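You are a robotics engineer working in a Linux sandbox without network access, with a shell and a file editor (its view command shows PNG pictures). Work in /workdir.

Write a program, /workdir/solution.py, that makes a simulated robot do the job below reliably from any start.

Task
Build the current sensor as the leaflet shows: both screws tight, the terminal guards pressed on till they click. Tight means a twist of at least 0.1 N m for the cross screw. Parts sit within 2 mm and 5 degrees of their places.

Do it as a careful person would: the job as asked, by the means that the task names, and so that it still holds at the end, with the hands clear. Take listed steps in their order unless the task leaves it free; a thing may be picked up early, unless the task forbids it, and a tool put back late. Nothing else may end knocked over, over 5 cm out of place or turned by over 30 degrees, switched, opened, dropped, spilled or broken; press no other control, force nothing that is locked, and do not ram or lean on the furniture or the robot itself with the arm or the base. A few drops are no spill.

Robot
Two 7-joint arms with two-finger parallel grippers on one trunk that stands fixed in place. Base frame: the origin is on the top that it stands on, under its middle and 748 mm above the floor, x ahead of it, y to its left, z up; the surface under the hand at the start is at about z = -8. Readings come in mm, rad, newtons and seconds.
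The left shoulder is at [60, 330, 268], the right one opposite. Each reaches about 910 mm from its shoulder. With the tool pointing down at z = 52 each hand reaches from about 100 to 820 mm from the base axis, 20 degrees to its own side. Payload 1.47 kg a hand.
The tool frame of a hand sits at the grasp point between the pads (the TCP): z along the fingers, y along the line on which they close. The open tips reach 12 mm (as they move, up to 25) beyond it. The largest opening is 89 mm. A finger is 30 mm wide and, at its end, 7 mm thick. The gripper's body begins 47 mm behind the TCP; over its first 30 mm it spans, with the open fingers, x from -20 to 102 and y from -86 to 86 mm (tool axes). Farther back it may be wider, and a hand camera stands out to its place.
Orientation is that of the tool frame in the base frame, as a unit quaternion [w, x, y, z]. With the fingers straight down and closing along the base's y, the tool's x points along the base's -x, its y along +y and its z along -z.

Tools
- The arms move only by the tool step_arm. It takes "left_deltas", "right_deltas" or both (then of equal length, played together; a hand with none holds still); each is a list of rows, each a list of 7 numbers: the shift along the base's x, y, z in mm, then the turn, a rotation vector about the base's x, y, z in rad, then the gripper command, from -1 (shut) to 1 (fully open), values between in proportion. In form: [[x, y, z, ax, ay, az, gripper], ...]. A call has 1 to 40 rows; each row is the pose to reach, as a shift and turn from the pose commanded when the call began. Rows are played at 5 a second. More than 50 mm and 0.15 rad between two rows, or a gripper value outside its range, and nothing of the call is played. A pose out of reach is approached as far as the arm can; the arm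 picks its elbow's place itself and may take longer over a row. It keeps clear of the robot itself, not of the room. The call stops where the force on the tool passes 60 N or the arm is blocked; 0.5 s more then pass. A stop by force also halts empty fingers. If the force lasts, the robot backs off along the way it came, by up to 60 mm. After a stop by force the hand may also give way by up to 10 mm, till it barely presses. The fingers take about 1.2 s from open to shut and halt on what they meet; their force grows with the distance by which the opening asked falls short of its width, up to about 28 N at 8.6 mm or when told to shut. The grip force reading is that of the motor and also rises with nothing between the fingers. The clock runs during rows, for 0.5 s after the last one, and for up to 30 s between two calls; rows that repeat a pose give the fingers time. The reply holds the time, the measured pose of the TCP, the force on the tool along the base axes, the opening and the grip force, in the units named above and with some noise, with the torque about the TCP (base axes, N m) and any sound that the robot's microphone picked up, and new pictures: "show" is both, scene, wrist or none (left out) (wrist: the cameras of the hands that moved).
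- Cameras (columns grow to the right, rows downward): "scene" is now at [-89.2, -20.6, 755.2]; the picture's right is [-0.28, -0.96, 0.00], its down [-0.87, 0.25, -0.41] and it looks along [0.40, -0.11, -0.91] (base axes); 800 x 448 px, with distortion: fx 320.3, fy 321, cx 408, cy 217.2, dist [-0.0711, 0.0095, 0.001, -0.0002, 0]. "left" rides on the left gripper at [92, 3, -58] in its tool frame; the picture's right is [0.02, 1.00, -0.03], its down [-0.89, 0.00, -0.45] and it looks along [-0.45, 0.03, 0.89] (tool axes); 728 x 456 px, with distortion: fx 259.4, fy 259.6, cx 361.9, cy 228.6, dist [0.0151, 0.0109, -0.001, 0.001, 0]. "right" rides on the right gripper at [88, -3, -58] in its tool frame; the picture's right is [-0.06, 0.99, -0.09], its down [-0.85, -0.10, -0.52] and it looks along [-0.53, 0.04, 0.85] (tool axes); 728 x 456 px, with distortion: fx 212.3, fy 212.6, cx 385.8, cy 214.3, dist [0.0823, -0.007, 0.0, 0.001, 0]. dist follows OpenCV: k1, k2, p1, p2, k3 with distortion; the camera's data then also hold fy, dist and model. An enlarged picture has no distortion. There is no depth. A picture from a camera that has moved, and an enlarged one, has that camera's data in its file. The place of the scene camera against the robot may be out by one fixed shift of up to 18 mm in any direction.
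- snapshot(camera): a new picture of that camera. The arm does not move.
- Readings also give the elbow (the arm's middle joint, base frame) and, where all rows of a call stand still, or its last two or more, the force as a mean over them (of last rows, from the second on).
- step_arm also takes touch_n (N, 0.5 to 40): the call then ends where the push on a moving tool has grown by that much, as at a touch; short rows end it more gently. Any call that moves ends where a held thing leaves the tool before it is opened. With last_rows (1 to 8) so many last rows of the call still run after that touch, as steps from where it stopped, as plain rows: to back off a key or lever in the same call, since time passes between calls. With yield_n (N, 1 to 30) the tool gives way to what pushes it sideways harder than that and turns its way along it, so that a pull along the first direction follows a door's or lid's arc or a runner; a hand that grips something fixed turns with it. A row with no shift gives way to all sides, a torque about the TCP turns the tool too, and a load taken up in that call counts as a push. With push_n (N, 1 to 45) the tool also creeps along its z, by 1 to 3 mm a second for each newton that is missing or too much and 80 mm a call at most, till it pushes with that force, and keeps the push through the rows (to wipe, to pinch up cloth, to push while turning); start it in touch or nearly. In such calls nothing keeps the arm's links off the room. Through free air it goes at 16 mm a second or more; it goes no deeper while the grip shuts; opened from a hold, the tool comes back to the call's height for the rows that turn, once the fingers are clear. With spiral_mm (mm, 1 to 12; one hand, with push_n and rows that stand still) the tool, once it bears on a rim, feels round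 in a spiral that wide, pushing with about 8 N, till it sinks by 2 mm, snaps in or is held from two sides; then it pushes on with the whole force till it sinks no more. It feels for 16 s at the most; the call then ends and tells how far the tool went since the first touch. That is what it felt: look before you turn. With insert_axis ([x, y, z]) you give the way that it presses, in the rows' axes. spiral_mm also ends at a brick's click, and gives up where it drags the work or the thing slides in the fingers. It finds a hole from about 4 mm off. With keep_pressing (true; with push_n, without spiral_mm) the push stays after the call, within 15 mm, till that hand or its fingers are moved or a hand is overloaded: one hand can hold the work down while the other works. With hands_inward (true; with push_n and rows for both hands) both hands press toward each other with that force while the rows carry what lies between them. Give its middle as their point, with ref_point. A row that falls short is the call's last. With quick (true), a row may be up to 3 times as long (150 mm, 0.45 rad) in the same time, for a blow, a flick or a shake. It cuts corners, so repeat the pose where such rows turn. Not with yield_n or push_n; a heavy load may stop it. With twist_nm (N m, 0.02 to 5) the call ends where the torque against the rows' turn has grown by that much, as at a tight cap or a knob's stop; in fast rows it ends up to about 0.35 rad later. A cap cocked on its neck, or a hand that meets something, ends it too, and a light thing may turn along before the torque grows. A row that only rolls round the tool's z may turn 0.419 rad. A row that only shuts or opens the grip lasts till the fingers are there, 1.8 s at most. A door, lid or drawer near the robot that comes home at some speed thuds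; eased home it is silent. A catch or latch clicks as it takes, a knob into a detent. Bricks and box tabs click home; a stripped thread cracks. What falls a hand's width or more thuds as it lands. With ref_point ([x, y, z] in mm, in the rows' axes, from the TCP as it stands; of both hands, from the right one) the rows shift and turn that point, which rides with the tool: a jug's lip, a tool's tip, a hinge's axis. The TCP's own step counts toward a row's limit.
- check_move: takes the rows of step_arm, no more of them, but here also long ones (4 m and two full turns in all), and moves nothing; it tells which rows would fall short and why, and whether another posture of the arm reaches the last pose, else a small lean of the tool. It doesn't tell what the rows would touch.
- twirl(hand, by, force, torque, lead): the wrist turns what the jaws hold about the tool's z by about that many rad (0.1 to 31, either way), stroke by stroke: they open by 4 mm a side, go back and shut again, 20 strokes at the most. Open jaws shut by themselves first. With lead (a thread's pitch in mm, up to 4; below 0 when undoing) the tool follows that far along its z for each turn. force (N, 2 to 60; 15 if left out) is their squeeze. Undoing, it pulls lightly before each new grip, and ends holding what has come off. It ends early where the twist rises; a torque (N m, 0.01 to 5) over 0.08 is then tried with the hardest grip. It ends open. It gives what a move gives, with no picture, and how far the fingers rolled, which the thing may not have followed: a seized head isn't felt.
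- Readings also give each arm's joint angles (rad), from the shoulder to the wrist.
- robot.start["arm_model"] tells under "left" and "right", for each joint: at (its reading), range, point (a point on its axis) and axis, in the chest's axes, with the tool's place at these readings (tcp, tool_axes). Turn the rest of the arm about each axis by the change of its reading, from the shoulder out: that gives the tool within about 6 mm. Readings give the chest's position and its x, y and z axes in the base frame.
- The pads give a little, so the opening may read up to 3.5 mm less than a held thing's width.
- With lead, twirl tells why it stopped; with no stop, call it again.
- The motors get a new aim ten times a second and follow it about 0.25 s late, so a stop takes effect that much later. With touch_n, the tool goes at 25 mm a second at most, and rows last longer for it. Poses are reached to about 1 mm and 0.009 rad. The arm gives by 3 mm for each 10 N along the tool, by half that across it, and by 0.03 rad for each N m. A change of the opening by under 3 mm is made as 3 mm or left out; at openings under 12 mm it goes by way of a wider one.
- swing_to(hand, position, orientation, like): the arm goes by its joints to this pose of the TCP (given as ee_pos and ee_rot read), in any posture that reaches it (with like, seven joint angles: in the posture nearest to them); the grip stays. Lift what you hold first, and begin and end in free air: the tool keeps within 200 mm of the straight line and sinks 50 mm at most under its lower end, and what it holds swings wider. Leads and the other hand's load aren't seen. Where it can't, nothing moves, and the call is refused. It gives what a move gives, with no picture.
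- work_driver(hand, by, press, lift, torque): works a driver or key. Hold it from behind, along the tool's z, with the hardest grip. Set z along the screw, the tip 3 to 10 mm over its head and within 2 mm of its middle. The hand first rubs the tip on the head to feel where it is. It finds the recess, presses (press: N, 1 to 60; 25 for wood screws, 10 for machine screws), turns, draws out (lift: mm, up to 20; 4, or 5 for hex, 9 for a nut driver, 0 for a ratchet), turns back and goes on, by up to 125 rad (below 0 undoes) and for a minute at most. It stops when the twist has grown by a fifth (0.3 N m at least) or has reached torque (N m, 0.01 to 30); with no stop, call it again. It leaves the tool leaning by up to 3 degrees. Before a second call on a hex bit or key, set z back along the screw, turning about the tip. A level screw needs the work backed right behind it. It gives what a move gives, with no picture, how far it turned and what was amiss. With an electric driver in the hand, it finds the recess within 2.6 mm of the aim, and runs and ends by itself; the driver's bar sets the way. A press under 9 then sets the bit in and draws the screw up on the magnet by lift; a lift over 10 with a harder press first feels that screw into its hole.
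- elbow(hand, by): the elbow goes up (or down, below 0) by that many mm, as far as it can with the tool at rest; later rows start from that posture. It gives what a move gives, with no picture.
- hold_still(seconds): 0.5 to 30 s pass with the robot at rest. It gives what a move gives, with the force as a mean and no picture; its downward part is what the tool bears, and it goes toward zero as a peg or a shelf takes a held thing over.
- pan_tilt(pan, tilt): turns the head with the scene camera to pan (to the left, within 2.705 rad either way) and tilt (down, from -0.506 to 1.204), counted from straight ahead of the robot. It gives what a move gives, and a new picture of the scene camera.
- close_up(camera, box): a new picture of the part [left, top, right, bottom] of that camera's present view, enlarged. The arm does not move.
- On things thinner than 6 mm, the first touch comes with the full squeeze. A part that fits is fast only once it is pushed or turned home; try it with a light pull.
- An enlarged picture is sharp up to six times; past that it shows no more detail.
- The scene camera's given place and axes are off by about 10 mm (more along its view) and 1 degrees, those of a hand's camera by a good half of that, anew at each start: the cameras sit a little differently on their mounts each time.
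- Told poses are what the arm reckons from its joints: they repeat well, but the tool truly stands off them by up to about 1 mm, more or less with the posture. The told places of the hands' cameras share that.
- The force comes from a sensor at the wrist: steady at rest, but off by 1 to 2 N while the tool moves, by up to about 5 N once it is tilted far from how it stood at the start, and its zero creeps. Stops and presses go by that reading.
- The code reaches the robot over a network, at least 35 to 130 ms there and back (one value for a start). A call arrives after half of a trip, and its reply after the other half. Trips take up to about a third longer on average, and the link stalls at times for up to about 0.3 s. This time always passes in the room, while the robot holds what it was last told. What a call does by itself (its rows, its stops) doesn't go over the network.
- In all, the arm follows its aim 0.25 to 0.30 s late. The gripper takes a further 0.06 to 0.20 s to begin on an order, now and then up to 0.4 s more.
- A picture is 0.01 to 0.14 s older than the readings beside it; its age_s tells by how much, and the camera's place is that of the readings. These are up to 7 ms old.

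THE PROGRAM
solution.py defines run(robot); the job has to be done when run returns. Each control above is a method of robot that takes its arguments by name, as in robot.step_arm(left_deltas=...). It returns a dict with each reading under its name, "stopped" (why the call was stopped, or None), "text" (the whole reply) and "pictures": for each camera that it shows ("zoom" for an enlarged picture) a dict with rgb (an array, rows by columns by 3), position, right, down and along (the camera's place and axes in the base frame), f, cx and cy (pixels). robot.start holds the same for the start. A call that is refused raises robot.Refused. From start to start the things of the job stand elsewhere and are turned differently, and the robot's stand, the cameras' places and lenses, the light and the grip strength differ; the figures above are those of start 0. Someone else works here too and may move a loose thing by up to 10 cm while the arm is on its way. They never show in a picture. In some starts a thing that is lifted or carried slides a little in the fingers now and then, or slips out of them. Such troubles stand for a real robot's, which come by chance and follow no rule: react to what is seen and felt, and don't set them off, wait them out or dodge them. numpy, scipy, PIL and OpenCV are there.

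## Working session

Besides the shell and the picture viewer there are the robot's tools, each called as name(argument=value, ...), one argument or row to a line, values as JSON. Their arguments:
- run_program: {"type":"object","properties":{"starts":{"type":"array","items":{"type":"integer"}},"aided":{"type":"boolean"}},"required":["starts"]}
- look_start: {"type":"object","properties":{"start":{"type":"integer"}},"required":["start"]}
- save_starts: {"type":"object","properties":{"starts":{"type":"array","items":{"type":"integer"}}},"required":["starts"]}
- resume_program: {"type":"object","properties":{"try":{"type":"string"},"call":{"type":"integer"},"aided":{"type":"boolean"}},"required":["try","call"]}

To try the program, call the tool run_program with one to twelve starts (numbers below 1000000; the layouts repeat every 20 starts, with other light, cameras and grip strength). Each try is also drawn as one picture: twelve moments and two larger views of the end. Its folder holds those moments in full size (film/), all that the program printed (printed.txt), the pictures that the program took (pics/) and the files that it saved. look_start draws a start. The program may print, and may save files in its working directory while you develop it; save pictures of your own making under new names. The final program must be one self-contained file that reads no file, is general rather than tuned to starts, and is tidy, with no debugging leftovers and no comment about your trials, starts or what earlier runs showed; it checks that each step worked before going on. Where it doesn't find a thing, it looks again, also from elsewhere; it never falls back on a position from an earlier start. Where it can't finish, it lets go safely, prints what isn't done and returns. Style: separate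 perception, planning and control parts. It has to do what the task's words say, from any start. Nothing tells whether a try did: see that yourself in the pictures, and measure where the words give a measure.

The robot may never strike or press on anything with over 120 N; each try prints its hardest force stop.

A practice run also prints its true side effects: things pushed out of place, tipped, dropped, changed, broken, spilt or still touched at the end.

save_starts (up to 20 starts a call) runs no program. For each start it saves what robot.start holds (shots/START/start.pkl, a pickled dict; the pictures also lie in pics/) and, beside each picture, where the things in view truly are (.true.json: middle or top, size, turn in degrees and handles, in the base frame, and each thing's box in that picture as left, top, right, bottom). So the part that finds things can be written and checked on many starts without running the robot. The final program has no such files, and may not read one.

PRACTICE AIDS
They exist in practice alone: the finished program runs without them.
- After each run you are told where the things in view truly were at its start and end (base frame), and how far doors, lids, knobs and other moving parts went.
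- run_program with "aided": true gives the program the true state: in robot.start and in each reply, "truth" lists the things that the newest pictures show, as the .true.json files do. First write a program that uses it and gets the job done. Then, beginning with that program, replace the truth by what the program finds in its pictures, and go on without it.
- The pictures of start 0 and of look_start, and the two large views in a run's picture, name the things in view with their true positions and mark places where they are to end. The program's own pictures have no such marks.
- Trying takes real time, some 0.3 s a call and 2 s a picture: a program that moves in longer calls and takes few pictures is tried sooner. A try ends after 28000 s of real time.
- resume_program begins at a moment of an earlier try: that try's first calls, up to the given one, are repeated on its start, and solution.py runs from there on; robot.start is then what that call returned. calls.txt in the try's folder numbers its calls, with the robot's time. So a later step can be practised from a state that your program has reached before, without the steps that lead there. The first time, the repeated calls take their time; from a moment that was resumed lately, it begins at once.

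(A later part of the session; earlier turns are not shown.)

```bash
cd /workdir; cat src/42_ways.py src/44_grasps.py
```

```text
LIFT = 30.0


def backed(tool, distance):
    return tool @ pose((0, 0, -distance))


def surface_points(box, spacing):
    axes = [np.linspace(a, b, int(np.ceil((b - a) / spacing)) + 1) for a, b in box]
    grid = np.array(box_corners(*axes))
    low, high = np.transpose(box)
    return grid[((grid == low) | (grid == high)).any(1)]


@functools.lru_cache(None)
def hand_points(gap, spacing=34.0):
    return np.vstack([surface_points(box, spacing) for box in hand_boxes(gap)])


def carried(poses, points):
    """The points, given in the tool frame, for each of the tool poses."""
    poses = np.reshape(poses, (-1, 4, 4))
    return points @ poses[:, :3, :3].transpose(0, 2, 1) + poses[:, None, :3, 3]


def blend(start, end, step=40.0, spin=0.14, extra_turn=0.0):
    """Poses in even steps from start (left out) to end; extra_turn is added to the turn about the vertical."""
    w, *_, z = Rotation.from_matrix(end[:3, :3] @ start[:3, :3].T).as_quat(scalar_first=True)
    twist = wrap(2 * np.arctan2(z, w))
    lean = rotvec(rot(-twist * EZ) @ end[:3, :3] @ start[:3, :3].T)
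    twist += extra_turn
    shift = end[:3, 3] - start[:3, 3]
    count = int(max(norm(shift) / step, np.hypot(twist, norm(lean)) / spin)) + 1
    return [pose(start[:3, 3] + f * shift, rot(f * twist * EZ) @ rot(f * lean) @ start[:3, :3])
            for f in np.arange(1, count + 1) / count]


class Planner:
    """Finds postures and free ways for one arm."""

    EASY = np.array([0.7, -0.2, -0.3, 2.2, -0.1, 1.0, 0.0])
    WEIGHTS = np.array([0.25, 0.3, 0.25, 0.1, 0.2, 0.1, 0.06])
    SEEDS = np.array([(q1, -0.3, q3, 2.4, q5, q6, q7) for q1, q3 in ((-0.6, 0), (0.6, 0), (1.8, 0), (1.5, -1), (0, 1))
                      for q5, q6 in ((0, 1), (1.6, 1.2), (-1.6, 1.2), (0, -0.7), (2.9, -0.7), (-2.9, -0.7))
                      for q7 in (-1.6, 1.6)])
    RADII = np.array([70, 68, 62, 66, 66, 54, 48, 46, 46, 46, 58, 46, 44, 42])
    MARGIN, HOPELESS = 12.0, 9.0
    PARKED = np.array([1.3, -0.9, -1.1, 2.3, -0.7, 1.5, 0.6])

    def __init__(self, chain, world):
        self.chain, self.world = chain, world
        self.side = int(np.sign(chain.shoulder[1]))
        self.hand = hand_points(FULL_GAP)
        self.skip = ()
        self.other = np.zeros((0, 4))
        self.home = tool_down((310, 410 * self.side, 320), 0.0)
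        self.home_posture = chain.solve(self.home, self.PARKED)[0][0]
        self.setbacks = []

    def holding(self, gap, thing=None, T=None):
        """The planner for a hand that is this far open and holds a thing at pose T."""
        planner = copy.copy(self)
        planner.hand, planner.skip = hand_points(round(gap)), (thing,)
        if thing:
            planner.hand = np.vstack([planner.hand, apply(T, surface_points(thing.shape.bounds.T, 15))])
        return planner

    def links(self, q):
        """Tool poses and the centres of balls that cover the links."""
        T, points, axes = self.chain.forward(q)
        shoulder, top, elbow, wrist, flange = (points[:, i] for i in (1, 2, 3, 4, 6))
        forearm = axes[:, 4] * np.sign(((wrist - elbow) * axes[:, 4]).sum(1, keepdims=True))
        balls = [shoulder + f * (top - shoulder) for f in (0, 0.3, 0.6, 0.85)] + [elbow]
        balls += [wrist - d * forearm for d in (280, 225, 170, 115, 60, 0)]
        return T, np.stack(balls + [flange - d * T[:, :3, 2] for d in (105, 60, 15)], 1)

    def body(self, q):
        """The whole arm in one posture as balls (centre, radius), for the other arm to keep clear of."""
        T, balls = self.links(q)
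        hand = np.array([(0, 0, -110, 62), (0, 45, -45, 48), (0, -45, -45, 48), (0, 0, 0, 50), (80, 0, -80, 42)])
        return np.vstack([np.column_stack([balls[0], self.RADII]),
                          np.column_stack([apply(T[0], hand[:, :3]), hand[:, 3]])])

    def from_other(self, points):
        gaps = cdist(points.reshape(-1, 3), self.other[:, :3]) - self.other[:, 3]
        return gaps.min(1, initial=1e3).reshape(points.shape[:-1])

    def arm_room(self, q):
        """For each posture, the least distance of the links from the room, the other arm and the own hand."""
        T, balls = self.links(q)
        outer = np.min([self.world.room_distance(balls), balls[..., 2] - self.world.table - 35,
                        self.from_other(balls), column_distance(balls, [-self.side])], 0) - self.RADII
        wrist = column_distance(balls[:, 7:], [self.side]) - self.RADII[7:] + 6
        hand = carried(T, self.hand[::3])
        own = np.linalg.norm(hand[:, :, None] - balls[:, None, :9], axis=3) - self.RADII[:9]
        return np.min([outer.min(1), wrist.min(1), own.min((1, 2))], 0)

    def hand_room(self, poses):
        """For each tool pose, the least distance of the hand and its load from anything else."""
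        points = carried(poses, self.hand)
        return np.minimum(self.world.distance(points, self.skip), self.from_other(points)).min(1)

    def strain(self, q):
        """How awkward postures are."""
        spare = np.minimum(q - self.chain.low, self.chain.high - q)
        return ((q - self.EASY) ** 2 * self.WEIGHTS + 3 * np.maximum(1 - spare / 0.4, 0) ** 2).sum(-1)

    def postures(self, poses):
        """Postures for the first pose from which the tool gets through the others, and their strains; best first."""
        q, there = self.chain.solve(poses[-1], self.SEEDS)
        q, strain = q[there], np.zeros(there.sum())
        for T in poses[::-1]:
            if len(q):
                before, (q, there) = q, self.chain.solve(T, q, 8)
                there &= (self.arm_room(q) > 4) & (np.abs(q - before).max(1) < 1.1)
                q, strain = q[there], np.maximum(strain, self.strain(q))[there]
        order = np.argsort(strain)
        return q[order], strain[order]

    def effort(self, tool, distance):
        """How awkward it is to come down to this pose; poses at which the arm had trouble count for more."""
        gaps = [(weight, *difference(tool, T)) for weight, T in self.setbacks]
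        troubles = sum(weight if norm(spin) < 0.3 else 0.5 for weight, shift, spin in gaps if norm(shift) < 25)
        if troubles >= self.HOPELESS or self.from_other(carried(shifted(tool, distance * EZ), self.hand)).min() < 0:
            return np.inf
        return min(self.postures([shifted(tool, distance * EZ), tool])[1], default=np.inf) + troubles

    def carriage(self, start, end):
        """The easiest way of a load between two tool poses that needs no change of posture: its strain and its poses."""
        ways = [[start, *way[::2], way[-1], end] for way in self.routes(backed(start, LIFT), shifted(end, 35 * EZ))]
        return min(((min(self.postures(way)[1], default=np.inf) + 0.06 * len(way), way) for way in ways),
                   key=first, default=(np.inf, []))

    def follow(self, q, poses):
        """The postures in which the arm passes the poses, or None if it can't."""
        path = [q]
        for T in poses:
            solved, there = self.chain.solve(T, path[-1], 6, 0.03)
            if not there[0] or np.abs(solved[0] - path[-1]).max() > 0.6:
                return None
            path.append(solved[0])
        room = self.arm_room(path)
        return np.array(path[1:]) if room.min() > min(2, room[0] - 2) else None

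    def routes(self, start, end):
        """Free ways of the tool, each up, across and down, the low and direct ones first."""
        ends = np.array([start, end])
        need = np.minimum(self.hand_room(ends) - 1, self.MARGIN)
        heights = carried(ends, self.hand)[..., 2].min(1) - self.world.table
        twist = wrap(heading(end @ inverse(start)))
        levels = (0, 25, 36, 48, 60, 72, 85, 110, 160, 230)[2 * (norm(end[:2, 3] - start[:2, 3]) > 90):]
        for extra_turn in (0, -2 * np.pi * np.sign(twist)):
            for detour in (None, (300, 150 * self.side)):
                for level in levels:
                    up, over = (shifted(T, EZ * max(level - h, 0)) for T, h in zip(ends, heights))
                    across = blend(up, over, 20 if detour else 40, 0.07 if detour else 0.14, extra_turn)
                    if detour:
                        bow = np.append(detour - (up[:2, 3] + over[:2, 3]) / 2, 0)
                        across = [shifted(T, bow * np.sin(np.pi * k / len(across))) for k, T in enumerate(across, 1)]
                    way = [start, *blend(start, up), *across, *blend(over, end)]
                    fine = np.array([T for a, b in zip(way, way[1:]) for T in blend(a, b, 14, 0.1)])
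                    away = np.linalg.norm(fine[:, None, :3, 3] - ends[:, :3, 3], axis=2)
                    if (self.hand_room(fine) > np.minimum((need + 0.1 * np.maximum(away - 30, 0)).min(1),
                                                          self.MARGIN)).all():
                        yield [T for a, b in zip(way, way[1:]) for T in blend(a, b, 45, 0.145)]
                        break

    def swing_is_free(self, a, b, need):
        """Whether the straight way between two postures is free and keeps close to the tool's straight line."""
        q = np.linspace(a, b, int(np.abs(b - a).max() / 0.08) + 3)
        T = self.chain.forward(q)[0]
        places = T[:, :3, 3]
        stray = cdist(places, np.linspace(places[0], places[-1], 20)).min(1).max()
        if stray > 160 or places[:, 2].min() < min(places[[0, -1], 2]) - 35:
            return False
        room = self.arm_room(q)
        return room.min() > min(8, room[0] - 1, room[-1] - 1) and self.hand_room(T).min() > need

    def swings(self, start, goal, random):
        """Postures that lead from start to goal by straight ways of the joints, or None."""
        need = min(2 * self.MARGIN, *self.hand_room(self.chain.forward([start, goal])[0]) - 3)
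        trees = [[start]], [[goal]]
        if self.swing_is_free(start, goal, need):
            return [goal]
        for k in range(250):
            middle = start + random.uniform(0, 1, 7) * (goal - start)
            middle += random.uniform(0, 0.6) * (self.EASY - middle) + random.normal(0, 0.25 + k / 400, 7)
            middle = np.clip(middle, self.chain.low + 0.15, self.chain.high - 0.15)
            if self.arm_room(middle)[0] < 20 or self.hand_room(self.chain.forward(middle)[0])[0] < 50:
                continue
            links = []
            for tree in trees:
                nearest = sorted(tree, key=lambda path: len(path) + norm(path[-1] - middle))[:3]
                link = next((path for path in nearest if self.swing_is_free(path[-1], middle, need)), None)
                if link:
                    links.append(link)
                    tree.append(link + [middle])
            if len(links) == 2:
                return links[0][1:] + [middle] + links[1][::-1]
        return None
# ----------------------------------------------------------------------------------------------
# Planning: where the parts go and how they are held
# ----------------------------------------------------------------------------------------------

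class Stage:
    """One step of the leaflet: the seats in the base, and how far over its seat a part first meets a guide."""

    def __init__(self, kind, places, entry, yaw=0.0, touch=5.0):
        self.kind, self.places, self.entry, self.yaw, self.touch = kind, np.array(places, float), entry, yaw, touch

    def seat(self, number, scale):
        return pose(self.places[number] * scale, rot(self.yaw * EZ))


WIDEST = 60.0
PHASES = (0, -PITCH, PITCH)
BAR_TOP, HOOD_TOP = PEDESTAL_Z + BAR_THICKNESS, TOWER_Z + HOOD_PAD
STAGES = (Stage(CORE, [(x, 0, FLOOR_Z) for x in PHASES], 4.5),
          Stage(BAR, [(x, 0, PEDESTAL_Z) for x in PHASES], 16.0, QUARTER),
          Stage(BLOCK, [(x, 0, BAR_TOP) for x in PHASES], 12.5),
          Stage(BOARD, [(0, 0, LEDGE_Z)], 6.0),
          Stage(HOOD, [(0, 0, HOOD_TOP - HOOD_HEIGHT)], 19.0),
          Stage(SCREW, [(k * SCREW_X, 0, TOWER_Z + SHANK) for k in SIGNS], HOOD_PAD, touch=3.0),
          Stage(GUARD, [(0, k * STUD_Y, STUD_Z - 2) for k in SIGNS], 2.0))


class Hold:
    """A way to hold a thing: the fingertips' pose in its frame, its width there, and how it can be laid down."""

    def __init__(self, tips, width, cost=0.0, rest=None):
        self.tool = tips @ pose((0, 0, -tip_reach(width)))
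        self.width, self.cost, self.rest = width, cost, rest


def fitting_holds(thing, scale):
    """The holds in which a part can be put into the base."""
    width, both_ways = np.ptp(thing.shape.bounds[:, 1]), (0, np.pi)
    if thing.kind is CORE:
        return [Hold(tool_down((0, 0, z), yaw), width, cost) for z, cost in ((11, 0), (15.5, 1)) for yaw in both_ways]
    if thing.kind is BAR:
        return [Hold(tool_down((-x * scale * np.cos(yaw), 0, z), yaw), width, 0.1 * abs(x - 34) + z)
                for x in (27, 34, 42, 50) for z in (-1, 0.4) for yaw in both_ways]
    if thing.kind is BLOCK:
        return [Hold(tool_down((0, 0, z), yaw), width, cost) for z, cost in ((3, 0), (7, 1)) for yaw in both_ways]
    if thing.kind is BOARD:
        return [Hold(tool_down((0, CONNECTOR_Y * scale, 6), yaw), 2 * CONNECTOR_RADIUS * scale, 1 - np.sin(yaw))
                for yaw in np.arange(8) * np.pi / 4]
    if thing.kind is HOOD:
        return [Hold(tool_down((x, 0, 11), yaw), width, 0.04 * abs(x)) for x in (0, -20, 20) for yaw in both_ways]
    if thing.kind is SCREW:
        return [Hold(tool_down((0, 0, 1.5 * scale), 0, SCREW_LEAN) @ pose((11.3, 0, 5.4 * scale - 0.4)), width)]
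    return [Hold(tool_down((x, 0, GUARD_HEIGHT * scale - 4), yaw), width, 0.05 * abs(x))
            for x in (0, -15, 15) for yaw in both_ways]


def finger_ends(width, spare):
    """Points round the ends of the fingers, from the middle between the tips."""
    arc = [(k * (12 + 4 * np.sin(a)), 4 * np.cos(a) - 4) for k in SIGNS for a in np.linspace(0, QUARTER, 4)]
    return np.array([(x, k * (width / 2 + spare + 7), z) for x, z in arc for k in SIGNS])


def cross_section(thing, across):
    """Points on the face that a pad meets when it comes along this axis."""
    if thing.kind is SCREW:
        return np.array([HEAD_HEIGHT / 3 * EZ])
    middle = thing.shape.bounds.mean(0)
    grid = np.array(box_corners(*(np.arange(low + 1, high, 2) for low, high in thing.shape.bounds.T)))
    face = grid[(grid @ across > (grid @ across).max() - 1) & (thing.shape.distance(grid) < 0)]
    return face - np.outer((face - middle) @ across, across)


def quarter_turns(thing, up):
    """How often a thing with this side up must be tipped in the hand till it is upright."""
    wanted = max(((thing.kind.rest @ same)[2, :3] for same in thing.kind.symmetries), key=lambda v: v @ up)
    width = np.ptp(thing.shape.bounds, axis=0) @ np.abs(np.cross(up, wanted))
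    return 0 if up @ wanted > 0.9 else 1 if up @ wanted > -0.5 and width < WIDEST else 2


def landings(thing, across, up):
    """The ways to let go of a thing that is held along an axis: on a face or tipped toward it; each with a cost."""
    def rest(top):
        return pose(rotation=np.array([np.cross(across, top), across, top]))

    found = []
    for top in [thing.kind.rest[2, :3]] if thing.kind.round else [v for v in AXES if v @ across == 0 and v @ up > -0.5]:
        cost = 5 * quarter_turns(thing, top)
        if cost and thing.kind is BAR:
            found += [(1, turn(k * 0.4 * EX) @ rest(top)) for k in SIGNS if top[1]]
            continue
        found.append((cost, rest(top)))
        if top @ up < 0.3 and thing.kind.small:
            found.append((cost + 1, rest(rot(1.12 * unit(np.cross(up, top))) @ up)))
    return found


def rough_holds(thing, table):
    """Holds by any two faces, to lay a thing down elsewhere and, if it has tumbled, more nearly upright."""
    size, up = np.ptp(thing.shape.bounds, axis=0), thing.pose[2, :3]
    corners, holds = np.vstack(thing.shape.corners), []
    for across in (EY, -EY) if thing.kind.round else AXES:
        width, down = abs(size @ across), unit(across * (across @ up) - up)
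        if abs(across @ up) > 0.72 or width > WIDEST:
            continue
        face, along = cross_section(thing, across), np.cross(across, down)
        middle, length = (face.min(0) + face.max(0)) / 2, np.ptp(face @ along)
        slides = np.linspace(-1, 1, 7 if length > 50 else 5)
        for (cost, rest), slide, pitch in itertools.product(landings(thing, across, -down), slides, (0, -0.5, 0.5, 1.05)):
            tips = pose(middle, np.column_stack([along, across, down]) @ rot(pitch * EY))
            tips = shifted(tips, slide * (max(length / 2 - 7, 0) * along + 11.3 * tips[:3, 0]))
            top, ends = rest[2, :3], apply(tips, finger_ends(width, 5))
            if not -0.65 < np.arctan2(tips[:3, 0] @ top, -tips[:3, 2] @ top) < 1.15:
                continue
            floors = (up, table - thing.pose[2, 3]), (top, (corners @ top).min())
            deepest = min(7, *(((ends @ v).min() - floor) / max(-tips[:3, 2] @ v, 0.1) for v, floor in floors))
            for less in (0.2, 4, 8, 12):
                T = backed(tips, less - deepest)
                under_pad = box_distance(apply(inverse(T), face), (-12, -99, -99), (12, 99, -4)) < 2.5
                if under_pad.sum() >= min(len(face), 8):
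                    holds.append(Hold(T, width, cost + 1.5 * abs(slide) + abs(pitch) + 0.3 * less, rest))
    return holds


def nose_holds(scale):
    """Holds across the front of the screwdriver's handle, with the camera toward the tip."""
    return [Hold(turn(roll * EZ) @ turn(-QUARTER * EY) @ tool_down((14 * scale, 0, 15 * abs(roll) - 10), np.pi),
                 26 * scale, 5 * abs(roll)) for roll in (0, -0.3, 0.3)]


def rear_hold(scale, side):
    """The hold of the screwdriver from behind."""
    return Hold(tool_down((0, 0, 55 * scale), -side * QUARTER), 28.4 * scale)


def meeting_pose(side):
    """The screwdriver's pose when it changes hands; its handle leans toward this side."""
    return pose((340, 0, 200), rot(EZ * side * (QUARTER + 0.3)) @ rot(0.5 * EY))


@functools.lru_cache(None)
def finger_points(width, opening):
    """Points on the fingers and their links, both at the opening and shut on the width."""
    return np.vstack([surface_points(box, 3.5 if k < 4 else 10) for gap in (width, opening)
                      for k, box in enumerate(hand_boxes(gap)[:6])])


def finger_room(world, tool, width, opening, skip):
    """The least distance of the fingers from the things round them; the tips may just touch what lies below."""
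    points = apply(tool, finger_points(round(width), round(opening))) + 1.3 * EZ
    points = points[points[:, 2] < world.table + 75]
    return min([t.shape.distance(apply(inverse(t.pose), points)).min(initial=99)
                for t in world.near(tool[:3, 3], 70, skip)], default=99)


def standoff(world, tool, opening, thing):
    """How far back along its fingers the hand can go from this pose without meeting the room."""
    distances, hand = np.arange(0, 131, 10), hand_points(round(opening), 17.0)
    points = carried([backed(tool, d) for d in distances], hand)
    free = np.min([mast_distance(points), column_distance(points), world.backdrop_distance(points)], (0, 2)) > 6
    if not free[0] or world.distance(points[0, hand[:, 2] < -25], [thing]).min() < 2:
        return 0
    return distances[np.append(free, False).argmin() - 1]


class Plan:
    """Which arm takes which thing in which hold, the place to which it brings it, and the tool's way there."""

    def __init__(self, arm, thing, hold, opening, cost=0.0, place=None, way=()):
        self.arm, self.thing, self.hold, self.opening = arm, thing, hold, opening
        self.cost, self.place, self.way = cost, place, way

    @property
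    def tool(self):
        return self.thing.pose @ self.hold.tool


def cheapest(plans):
    return min((plan for plan in plans if plan and plan.cost < np.inf), key=lambda plan: plan.cost, default=None)


def burdens(world, thing):
    """The loose things that lie on this one."""
    def lies_on(other):
        points = apply(inverse(thing.pose) @ other.pose, other.shape.points)
        over = points[box_distance(points[:, :2], *thing.shape.bounds[:, :2]) < -2]
        return len(over) > 8 and over[:, 2].mean() > thing.shape.corners[0][:, 2].max() + 1

    return [t for t in world.near(thing.centre, thing.radius, [thing]) if t.kind in (BAR, GUARD, BOARD, HOOD)
            and t.seat is None and t.pose[2, 3] > world.table + 0.8 and lies_on(t)]


def free_holds(world, thing, holds):
    """The best of the holds for which the hand has room, each with a cost and an opening."""
    found = []
    for hold in sorted(holds, key=lambda h: h.cost):
        tool = thing.pose @ hold.tool
        lowest = apply(tool, finger_ends(hold.width, 2) + tip_reach(hold.width) * EZ)[:, 2].min()
        if lowest < world.table - 0.9 or sum(norm(rotvec(inverse(h.tool) @ hold.tool)) < 0.1 for _, h, _ in found) > 2:
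            continue
        room, spare = max((min(finger_room(world, tool, hold.width, hold.width + 2 * spare, [thing]), spare), spare)
                          for spare in (2.5, 5) if hold.width + 2 * spare > 12)
        distance = standoff(world, tool, hold.width + 2 * spare, thing) if room > 0.8 else 0
        if distance >= 50:
            found.append((hold.cost + 5 / room + 0.01 * (130 - distance), hold, hold.width + 2 * spare))
    return sorted(found, key=first)


def plan_carrying(planners, world, thing, holds, places):
    """The best plan to take a thing in one of the holds to one of the places(planner, hold), or None."""
    best = Plan(None, thing, None, 0, np.inf)
    for (cost, hold, opening), (arm, planner) in itertools.product(free_holds(world, thing, holds), planners.items()):
        tool = thing.pose @ hold.tool
        cost += planner.effort(tool, 60) if cost + 3 < best.cost else np.inf
        if cost + 2.5 >= best.cost:
            continue
        loaded = planner.holding(hold.width, thing, inverse(hold.tool))
        goals = sorted(((cost + extra + planner.effort(place @ hold.tool, 50), place)
                        for extra, place in places(planner, hold)), key=first)
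        for least, place in goals[:6]:
            if least + 2 < best.cost:
                strain, way = loaded.carriage(tool, place @ hold.tool)
                best = cheapest([best, Plan(arm, thing, hold, opening, least + 0.6 * strain, place, way)]) or best
    return cheapest([best])


def plan_fitting(planners, world, thing, seat):
    """The best plan to take a part and put it on its seat."""
    turns = [turn(k * np.pi / 8 * EZ) for k in range(16)] if thing.kind is SCREW else thing.kind.symmetries[:2]

    def has_room(tool, width):
        over_hood = apply(tool, hand_points(round(width) + 5, 5.0))
        over_hood = over_hood[over_hood[:, 2] > world.base.pose[2, 3] + HOOD_TOP * world.scale]
        return finger_room(world, tool, width, width + 3, [thing]) > -1.2 and all(
            board.shape.distance(apply(inverse(board.pose), over_hood)).min() > 4 for board in world.fitted(BOARD))

    def seats(_, hold):
        places = [world.base.pose @ seat @ same for same in turns]
        return [(0, place) for place in places if has_room(place @ hold.tool, hold.width)]

    return plan_carrying(planners, world, thing, fitting_holds(thing, world.scale), seats)


def free_places(world, thing, hold):
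    """Poses on free patches of the table in which the thing can be laid down from this hold, each with a cost."""
    spots = np.array(box_corners(np.arange(160, 541, 20), np.arange(-460, 461, 20), [world.table + 5]), float)
    others = [box_distance(apply(inverse(t.pose), spots), *t.shape.bounds) for t in world.things if t is not thing]
    tall = np.min([mast_distance(spots), column_distance(spots), world.backdrop_distance(spots)], 0)
    room = np.min([tall - 60, *others], 0) - thing.radius
    costs = np.linalg.norm(spots - thing.centre, axis=1) / 300 + np.abs(spots[:, 0] - 320) / 150 + np.maximum(45 - room, 0) / 6
    rest, places = thing.kind.rest if hold.rest is None else hold.rest, []
    yaw = heading(thing.pose @ hold.tool @ turn(QUARTER * EZ)) - heading(rest @ hold.tool @ turn(QUARTER * EZ))
    for _ in range(5):
        spot, cost = spots[costs.argmin()], costs.min()
        costs[np.linalg.norm(spots - spot, axis=1) < 90] = np.inf
        for spin in (0, -0.8, 0.8, -1.6, 1.6):
            T = resting_pose(thing.kind, thing.shape, (0, rotvec(rest)), spot - 5 * EZ, yaw + spin)
            if standoff(world, T @ hold.tool, hold.width + 10, thing) >= 50:
                places.append((cost + 0.4 * abs(spin), T))
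    return places


def plan_moving(planners, world, thing):
    """The best plan to lay a thing on a free patch of the table."""
    holds = nose_holds(world.scale) if thing.kind is DRIVER else rough_holds(thing, world.table)
    return plan_carrying(planners, world, thing, holds, lambda _, hold: free_places(world, thing, hold))


def plan_handing(planners, world, driver):
    """The best plan to bring the screwdriver to the other hand."""
    return plan_carrying(planners, world, driver, nose_holds(world.scale), lambda planner, _: [(0, meeting_pose(-planner.side))])


def plan_returning(planners, world, driver):
    """The best plan to bring the screwdriver to where it lay at first."""
    return plan_carrying(planners, world, driver, nose_holds(world.scale), lambda *_: [(0, world.homes[DRIVER])])


def easiest(planners, tools):
    """Of the arms and the tool poses, the pair that is least awkward."""
    return min(itertools.product(planners, tools), key=lambda pair: planners[pair[0]].effort(pair[1], 40))
```

```bash
cd /workdir; cat src/50_control.py src/60_setup.py
```

```text
# ----------------------------------------------------------------------------------------------
# Control: arms and cameras
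# ----------------------------------------------------------------------------------------------

class Trouble(Exception):
    """A step did not work."""


class Unreachable(Trouble):
    """The arm found no way to a pose."""


class Lost(Trouble):
    """A thing is not where it was thought to be."""

    def __init__(self, thing, how):
        super().__init__(f"the {thing.kind.name} {how}")
        self.thing = thing


class Rig:
    """The robot with its newest readings."""

    def __init__(self, robot, world):
        self.robot, self.reading = robot, robot.start
        self.random = np.random.default_rng(0)
        self.heard = ""
        self.arms = [Arm(self, side, world) for side in ("left", "right")]
        self.scene = Camera(self, "scene", robot.start["pictures"]["scene"])

    def call(self, control, **arguments):
        try:
            reply = getattr(self.robot, control)(**arguments)
        except self.robot.Refused as refusal:
            raise Unreachable(f"{control} was refused: {refusal}") from refusal
        if "left_ee_pos" in reply:
            self.reading = reply
        self.heard += str(reply.get("heard", ""))
        return reply

    @property
    def planners(self):
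        return {arm: arm.lone_planner for arm in self.arms}

    def turn_head(self, pan, tilt_down):
        self.scene.told = told_pose(self.call("pan_tilt", pan=pan, tilt=tilt_down)["pictures"]["scene"])


def told_pose(data):
    axes = Rotation.from_matrix(np.column_stack([data["right"], data["down"], data["along"]]))
    return pose(data["position"], axes.as_matrix())


class Camera:
    """A camera, fixed or on an arm, and the error of its told pose."""

    def __init__(self, rig, name, data, arm=None):
        self.rig, self.name, self.arm = rig, name, arm
        self.lens = Picture(data, np.eye(4), name)
        self.told = inverse(self.carrier) @ told_pose(data)
        self.error = np.eye(4)

    @property
    def carrier(self):
        return self.arm.pose if self.arm else np.eye(4)

    @property
    def mount(self):
        return self.told @ self.error

    def picture(self, data):
        picture = Picture(data, told_pose(data) @ self.error, self.name)
        picture.screens = [(hand_shape(round(self.arm.gap)), self.arm.pose)] if self.arm else []
        picture.balls = np.vstack([arm.body[:9 if arm is self.arm else None] for arm in self.rig.arms])
        return picture

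    def whole(self):
        return self.picture(self.rig.call("snapshot", camera=self.name)["pictures"][self.name])

    def part(self, middle, zoom):
        """An enlarged picture round a pixel of the whole view."""
        half = self.lens.size / 2 / np.clip(zoom, 1, 6)
        middle = np.clip(middle, half, self.lens.size - half)
        box = np.round([*(middle - half), *(middle + half)]).astype(int).tolist()
        return self.picture(self.rig.call("close_up", camera=self.name, box=box)["pictures"]["zoom"])

    def close_up(self, points, margin=0.0):
        """An enlarged picture of these points and of so many mm round them."""
        local = apply(inverse(self.carrier @ self.mount), np.atleast_2d(points))
        pixels = self.lens.pixels(local[:, None] + margin * np.array([EX, -EX, EY, -EY])).reshape(-1, 2)
        pixels = np.clip(pixels, 0, self.lens.size)
        low, high = pixels.min(0), pixels.max(0)
        return self.part((low + high) / 2, (self.lens.size / (high - low + 1)).min())

    def mosaic(self, points, zoom):
        """One large picture of the area that these points cover, pieced together from enlarged ones."""
        pixels = self.lens.pixels(apply(inverse(self.carrier @ self.mount), points))
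        pixels = pixels[self.lens.contains(pixels)]
        tile, low, high = self.lens.size / zoom, pixels.min(0), pixels.max(0)
        counts = np.ceil((high - low + 1) / (0.85 * tile))
        cell = (high - low + 1) / counts
        tiles = [self.part(low + (index + 0.5) * cell, zoom) for index in np.unique((pixels - low) // cell, axis=0)]
        return pieced(tiles, self.whole())


class Arm:
    """One arm with its gripper, its camera and what it holds."""

    def __init__(self, rig, side, world):
        self.rig, self.side, self.world = rig, side, world
        self.camera = Camera(rig, side, rig.reading["pictures"][side], self)
        self._planner = Planner(Chain(rig.reading, side), world)
        self.opening = FULL_GAP
        self.load = self.load_pose = self.hold = None

    def read(self, name):
        return np.array(self.rig.reading[f"{self.side}_{name}"], float)

    @property
    def pose(self):
        return pose(self.read("ee_pos"), Rotation.from_quat(self.read("ee_rot"), scalar_first=True).as_matrix())

    @property
    def joints(self):
        return self.read("joint angles")

    @property
    def gap(self):
        return float(self.read("finger_gap"))

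    @property
    def other(self):
        return next(arm for arm in self.rig.arms if arm is not self)

    @property
    def body(self):
        """The arm and its load as balls."""
        balls = self._planner.body(self.joints)
        if self.load:
            centres = apply(self.pose @ self.load_pose, np.linspace(*self.load.shape.bounds, 6))
            balls = np.vstack([balls, np.column_stack([centres, np.full(6, 30)])])
        return balls

    @property
    def planner(self):
        """The arm's planner for the present opening and load and for where the other arm is."""
        planner = self._planner.holding(self.gap, self.load, self.load_pose)
        planner.other = self.other.body
        return planner

    @property
    def lone_planner(self):
        """The arm's planner for when the other arm is parked."""
        planner, other = self.planner, self.other._planner
        planner.other = other.body(other.home_posture) + (0, 0, 0, 15)
        return planner

    def rows(self, poses, start):
        """The rows for these poses, in the whole steps in which the arm moves."""
        rows, spin = [], np.zeros(3)
        for T in poses:
            shift, short = difference(start, T)
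            shift, short = shift.round(), short * (np.abs(short) > 0.0055)
            spin = min((short + k * 2 * np.pi * unit(short) for k in (0, -1, 1)), key=lambda v, last=spin: norm(v - last))
            rows.append([*shift.tolist(), *spin.tolist(), float(np.clip(2 * self.opening / FULL_GAP - 1, -1, 1))])
        return {f"{self.side}_deltas": rows}

    def play(self, poses, **options):
        """Moves through the poses, one row each; tells why it stopped early, or None."""
        start = self.pose
        for k in range(0, len(poses), 40):
            chunk = poses[k:k + 40]
            stopped = self.rig.call("step_arm", **self.rows(chunk, start), **options)["stopped"]
            self.check_load(stopped)
            if stopped:
                return stopped
            start = chunk[-1]
        return None

    def check_load(self, stopped):
        if self.load and (self.gap < 1.5 or "left the tool" in (stopped or "")):
            thing, self.load = self.load, None
            thing.pose = self.pose @ self.load_pose
            raise Lost(thing, "has slipped out of the fingers")

    def move(self, target, step=30.0, **options):
        return self.play(blend(self.pose, target, step), **options)

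    def shift(self, shift, step=30.0, **options):
        return self.move(shifted(self.pose, shift), step, **options)

    def rest(self, rows=2):
        self.play([self.pose] * rows)

    def grip(self, opening):
        if opening != self.opening:
            self.opening = opening
            self.rest()

    def release(self, spare):
        """Lets go of the load, with the fingers that much wider."""
        thing, self.load = self.load, None
        thing.pose = self.pose @ self.load_pose
        self.grip(max(self.hold.width + spare, 13))

    def reaches(self, poses):
        """Whether the robot itself finds all these poses in reach."""
        thinned = poses[::-1][::len(poses) // 40 + 1][::-1]
        try:
            return "fall short" not in self.rig.call("check_move", **self.rows(thinned, self.pose))["text"]
        except Unreachable:
            return False

    def ways(self, target, ahead):
        """The ways to the target that the arm can go from its posture, each with its strain from there on; best first."""
        planner = self.planner
        paths = [(planner.follow(self.joints, way + ahead), way) for way in planner.routes(self.pose, target)]
        return sorted(((planner.strain(path[len(way) - 1:]).max(), way) for path, way in paths if path is not None),
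                      key=lambda option: option[0] + 0.05 * len(option[1]))

    def travel(self, target, onward=()):
        """Goes through free air to the target, in a posture that also reaches the onward poses."""
        planner = self.planner
        ahead = [T for a, b in zip([target, *onward], onward) for T in blend(a, b, 50, 0.25)]
        postures, strains = planner.postures([target, *ahead])
        bearable = np.inf if self.load else min(strains, default=np.inf) + 1.5
        for strain, way in self.ways(target, ahead):
            if strain < bearable + 3 * (len(way) < 8) and self.reaches(way + ahead):
                return self.pass_through(way)
        for posture in postures[np.argsort(strains + 0.2 * np.abs(postures - self.joints).sum(1))][:3]:
            try:
                self.swing_above(target, posture)
            except Unreachable:
                continue
            way = blend(self.pose, target)
            if self.reaches(way + ahead):
                return self.pass_through(way)
        planner.setbacks.append((planner.HOPELESS, [*onward, target][0]))
        raise Unreachable(f"the {self.side} arm finds no way to {target[:3, 3].round()}")

    def pass_through(self, way):
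        """Plays a planned way; a load is carried gently."""
        if self.load:
            way = [T for a, b in zip([self.pose, *way], way) for T in blend(a, b, 24, 0.146)]
        stopped = self.play(way)
        shift, spin = difference(self.pose, way[-1])
        if stopped or norm(shift) > 6 or norm(spin) > 0.05:
            self._planner.setbacks.append((3, way[-1]))
            raise Unreachable(f"the {self.side} arm did not get through: {stopped}")

    def airy(self, T, posture):
        """The way up from a pose to where the hand has room to swing, and the posture there."""
        planner, way = self.planner, [T]
        while planner.hand_room(way[-1])[0] < 70 and len(way) < 8 and way[-1][2, 3] < 400:
            path = planner.follow(posture, [shifted(way[-1], 25 * EZ)])
            if path is None or np.diff(planner.hand_room([way[-1], shifted(way[-1], 25 * EZ)]))[0] < -1:
                break
            way, posture = way + [shifted(way[-1], 25 * EZ)], path[0]
        return way, posture

    def swing_above(self, target, posture):
        """Changes the posture by the joints and ends above the target."""
        way, _ = self.airy(self.pose, self.joints)
        if len(way) > 1:
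            self.pass_through(way[1:])
        stations = self.planner.swings(self.joints, self.airy(target, posture)[1], self.rig.random)
        if stations is None:
            raise Unreachable(f"the {self.side} arm has no room to change its posture")
        for q in stations:
            self.swing(q)

    def swing(self, posture):
        """Goes to a posture by the joints; where that is refused, leads the tool along the same way."""
        count = int(np.abs(posture - self.joints).max() / 0.1) + 2
        way = self._planner.chain.forward(np.linspace(self.joints, posture, count))[0]
        quaternion = Rotation.from_matrix(way[-1, :3, :3]).as_quat(scalar_first=True)
        try:
            stopped = self.rig.call("swing_to", hand=self.side, position=way[-1, :3, 3].tolist(),
                                    orientation=quaternion.tolist(), like=posture.tolist())["stopped"]
        except Unreachable:
            way = [T for a, b in zip([self.pose, *way[1:]], way[1:]) for T in blend(a, b)]
            if not self.reaches(way):
                raise
            stopped = self.play(way)
            log('swing by rows', posture, self.joints)  # DEV
        self.check_load(stopped)
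        if stopped:
            raise Trouble(f"the {self.side} arm was stopped: {stopped}")

    def park(self):
        """Takes the arm up and aside, out of the other's way and out of the scene camera's view."""
        home = self._planner.home
        if norm(self.pose[:2, 3] - home[:2, 3]) > 10 or self.pose[2, 3] < home[2, 3] - 10:
            try:
                self.swing_above(home, self._planner.home_posture)
            except Unreachable:
                self.travel(home)

    def view(self, point, yaw, slant, distance):
        """The tool pose from which the camera looks at the point: from the side yaw, slant off the vertical."""
        mount = self.camera.mount
        T = tool_down((0, 0, 0), yaw, np.arctan2(-mount[0, 2], mount[2, 2]) - slant)
        return shifted(T, point + distance * rot(EZ * yaw) @ rot(EY * slant) @ EZ - T[:3, :3] @ mount[:3, 3])
# ----------------------------------------------------------------------------------------------
# The job: getting to know the place
# ----------------------------------------------------------------------------------------------

def varied_views(arm, point, count):
    """Easy tool poses from which the camera sees the point, turned as differently as can be."""
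    planner, views = arm.planner, []
    for slant, yaw in itertools.product((0.25, -0.2, 0.7), np.arange(8) * np.pi / 4):
        T = arm.view(point, yaw, slant, 215)
        postures, strains = planner.postures([T])
        if len(postures) and planner.hand_room(T)[0] > 35 and planner.arm_room(postures[0])[0] > 25:
            views.append((T, postures[0], strains[0] + abs(slant - 0.25)))
    chosen = [min(views, key=lambda view: view[2])]
    while len(chosen) < count:
        chosen.append(max(views, key=lambda view: min(norm(view[0][:3, 2] - T[:3, 2]) + 0.3 * norm(view[0][:3, 0] - T[:3, 0])
                                                      for T, _, _ in chosen) - 0.45 * view[2]))
    order = min(itertools.permutations(chosen[1:]),
                key=lambda rest: np.abs(np.diff([q for _, q, _ in (chosen[0], *rest)], axis=0)).max(1).sum())
    return [T for T, _, _ in (chosen[0], *order)]


def calibrate_hand(arm, world):
    """Looks at the fixture from several sides to learn how the hand's camera sits."""
    for count in (5, 8):
        arm.camera.error, pictures = np.eye(4), []
        arm.park()
        tool, aim = arm.pose, world.fixture.pose[:3, 3]
        fingers = [arm.camera.close_up(apply(tool, (0, k * 47, 0)), 26) for k in SIGNS]
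        for T in varied_views(arm, aim, count):
            try:
                arm.travel(shifted(T, world.fixture.pose[:3, 3] - aim))
            except Unreachable:
                continue
            arm.rest(1)
            pictures.append(arm.camera.close_up(apply(world.fixture.pose, world.fixture.shape.box), 22 if pictures else 50))
            seeming = apparent_fixture(pictures[0], world) if len(pictures) == 1 else None
            if seeming is not None:
                world.fixture.pose = pose((*seeming[:2, 3], aim[2]), seeming[:3, :3])
        keep(pictures, 'cal')  # DEV
        error = calibrate(pictures, fingers, tool, world)
        if error is not None:
            arm.camera.error = error
            return
    raise Trouble(f"the {arm.side} camera does not make out the base")


def calibrate_scene(camera, world):
    """Corrects the scene camera by the fixture, whose place the hands' cameras have measured."""
    picture = camera.close_up(apply(world.fixture.pose, world.fixture.shape.box), 45)
    keep([picture], 'fix')  # DEV
    T = apparent_fixture(picture, world)
    if T is not None:
        T = fit_pose([picture], world.fixture.shape, T, (10, 10, 15, 0.02, 0.02, 0.02), 3, [(world.base.shape, T)]).pose
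        camera.error = camera.error @ inverse(picture.camera) @ world.fixture.pose @ inverse(T) @ picture.camera
```

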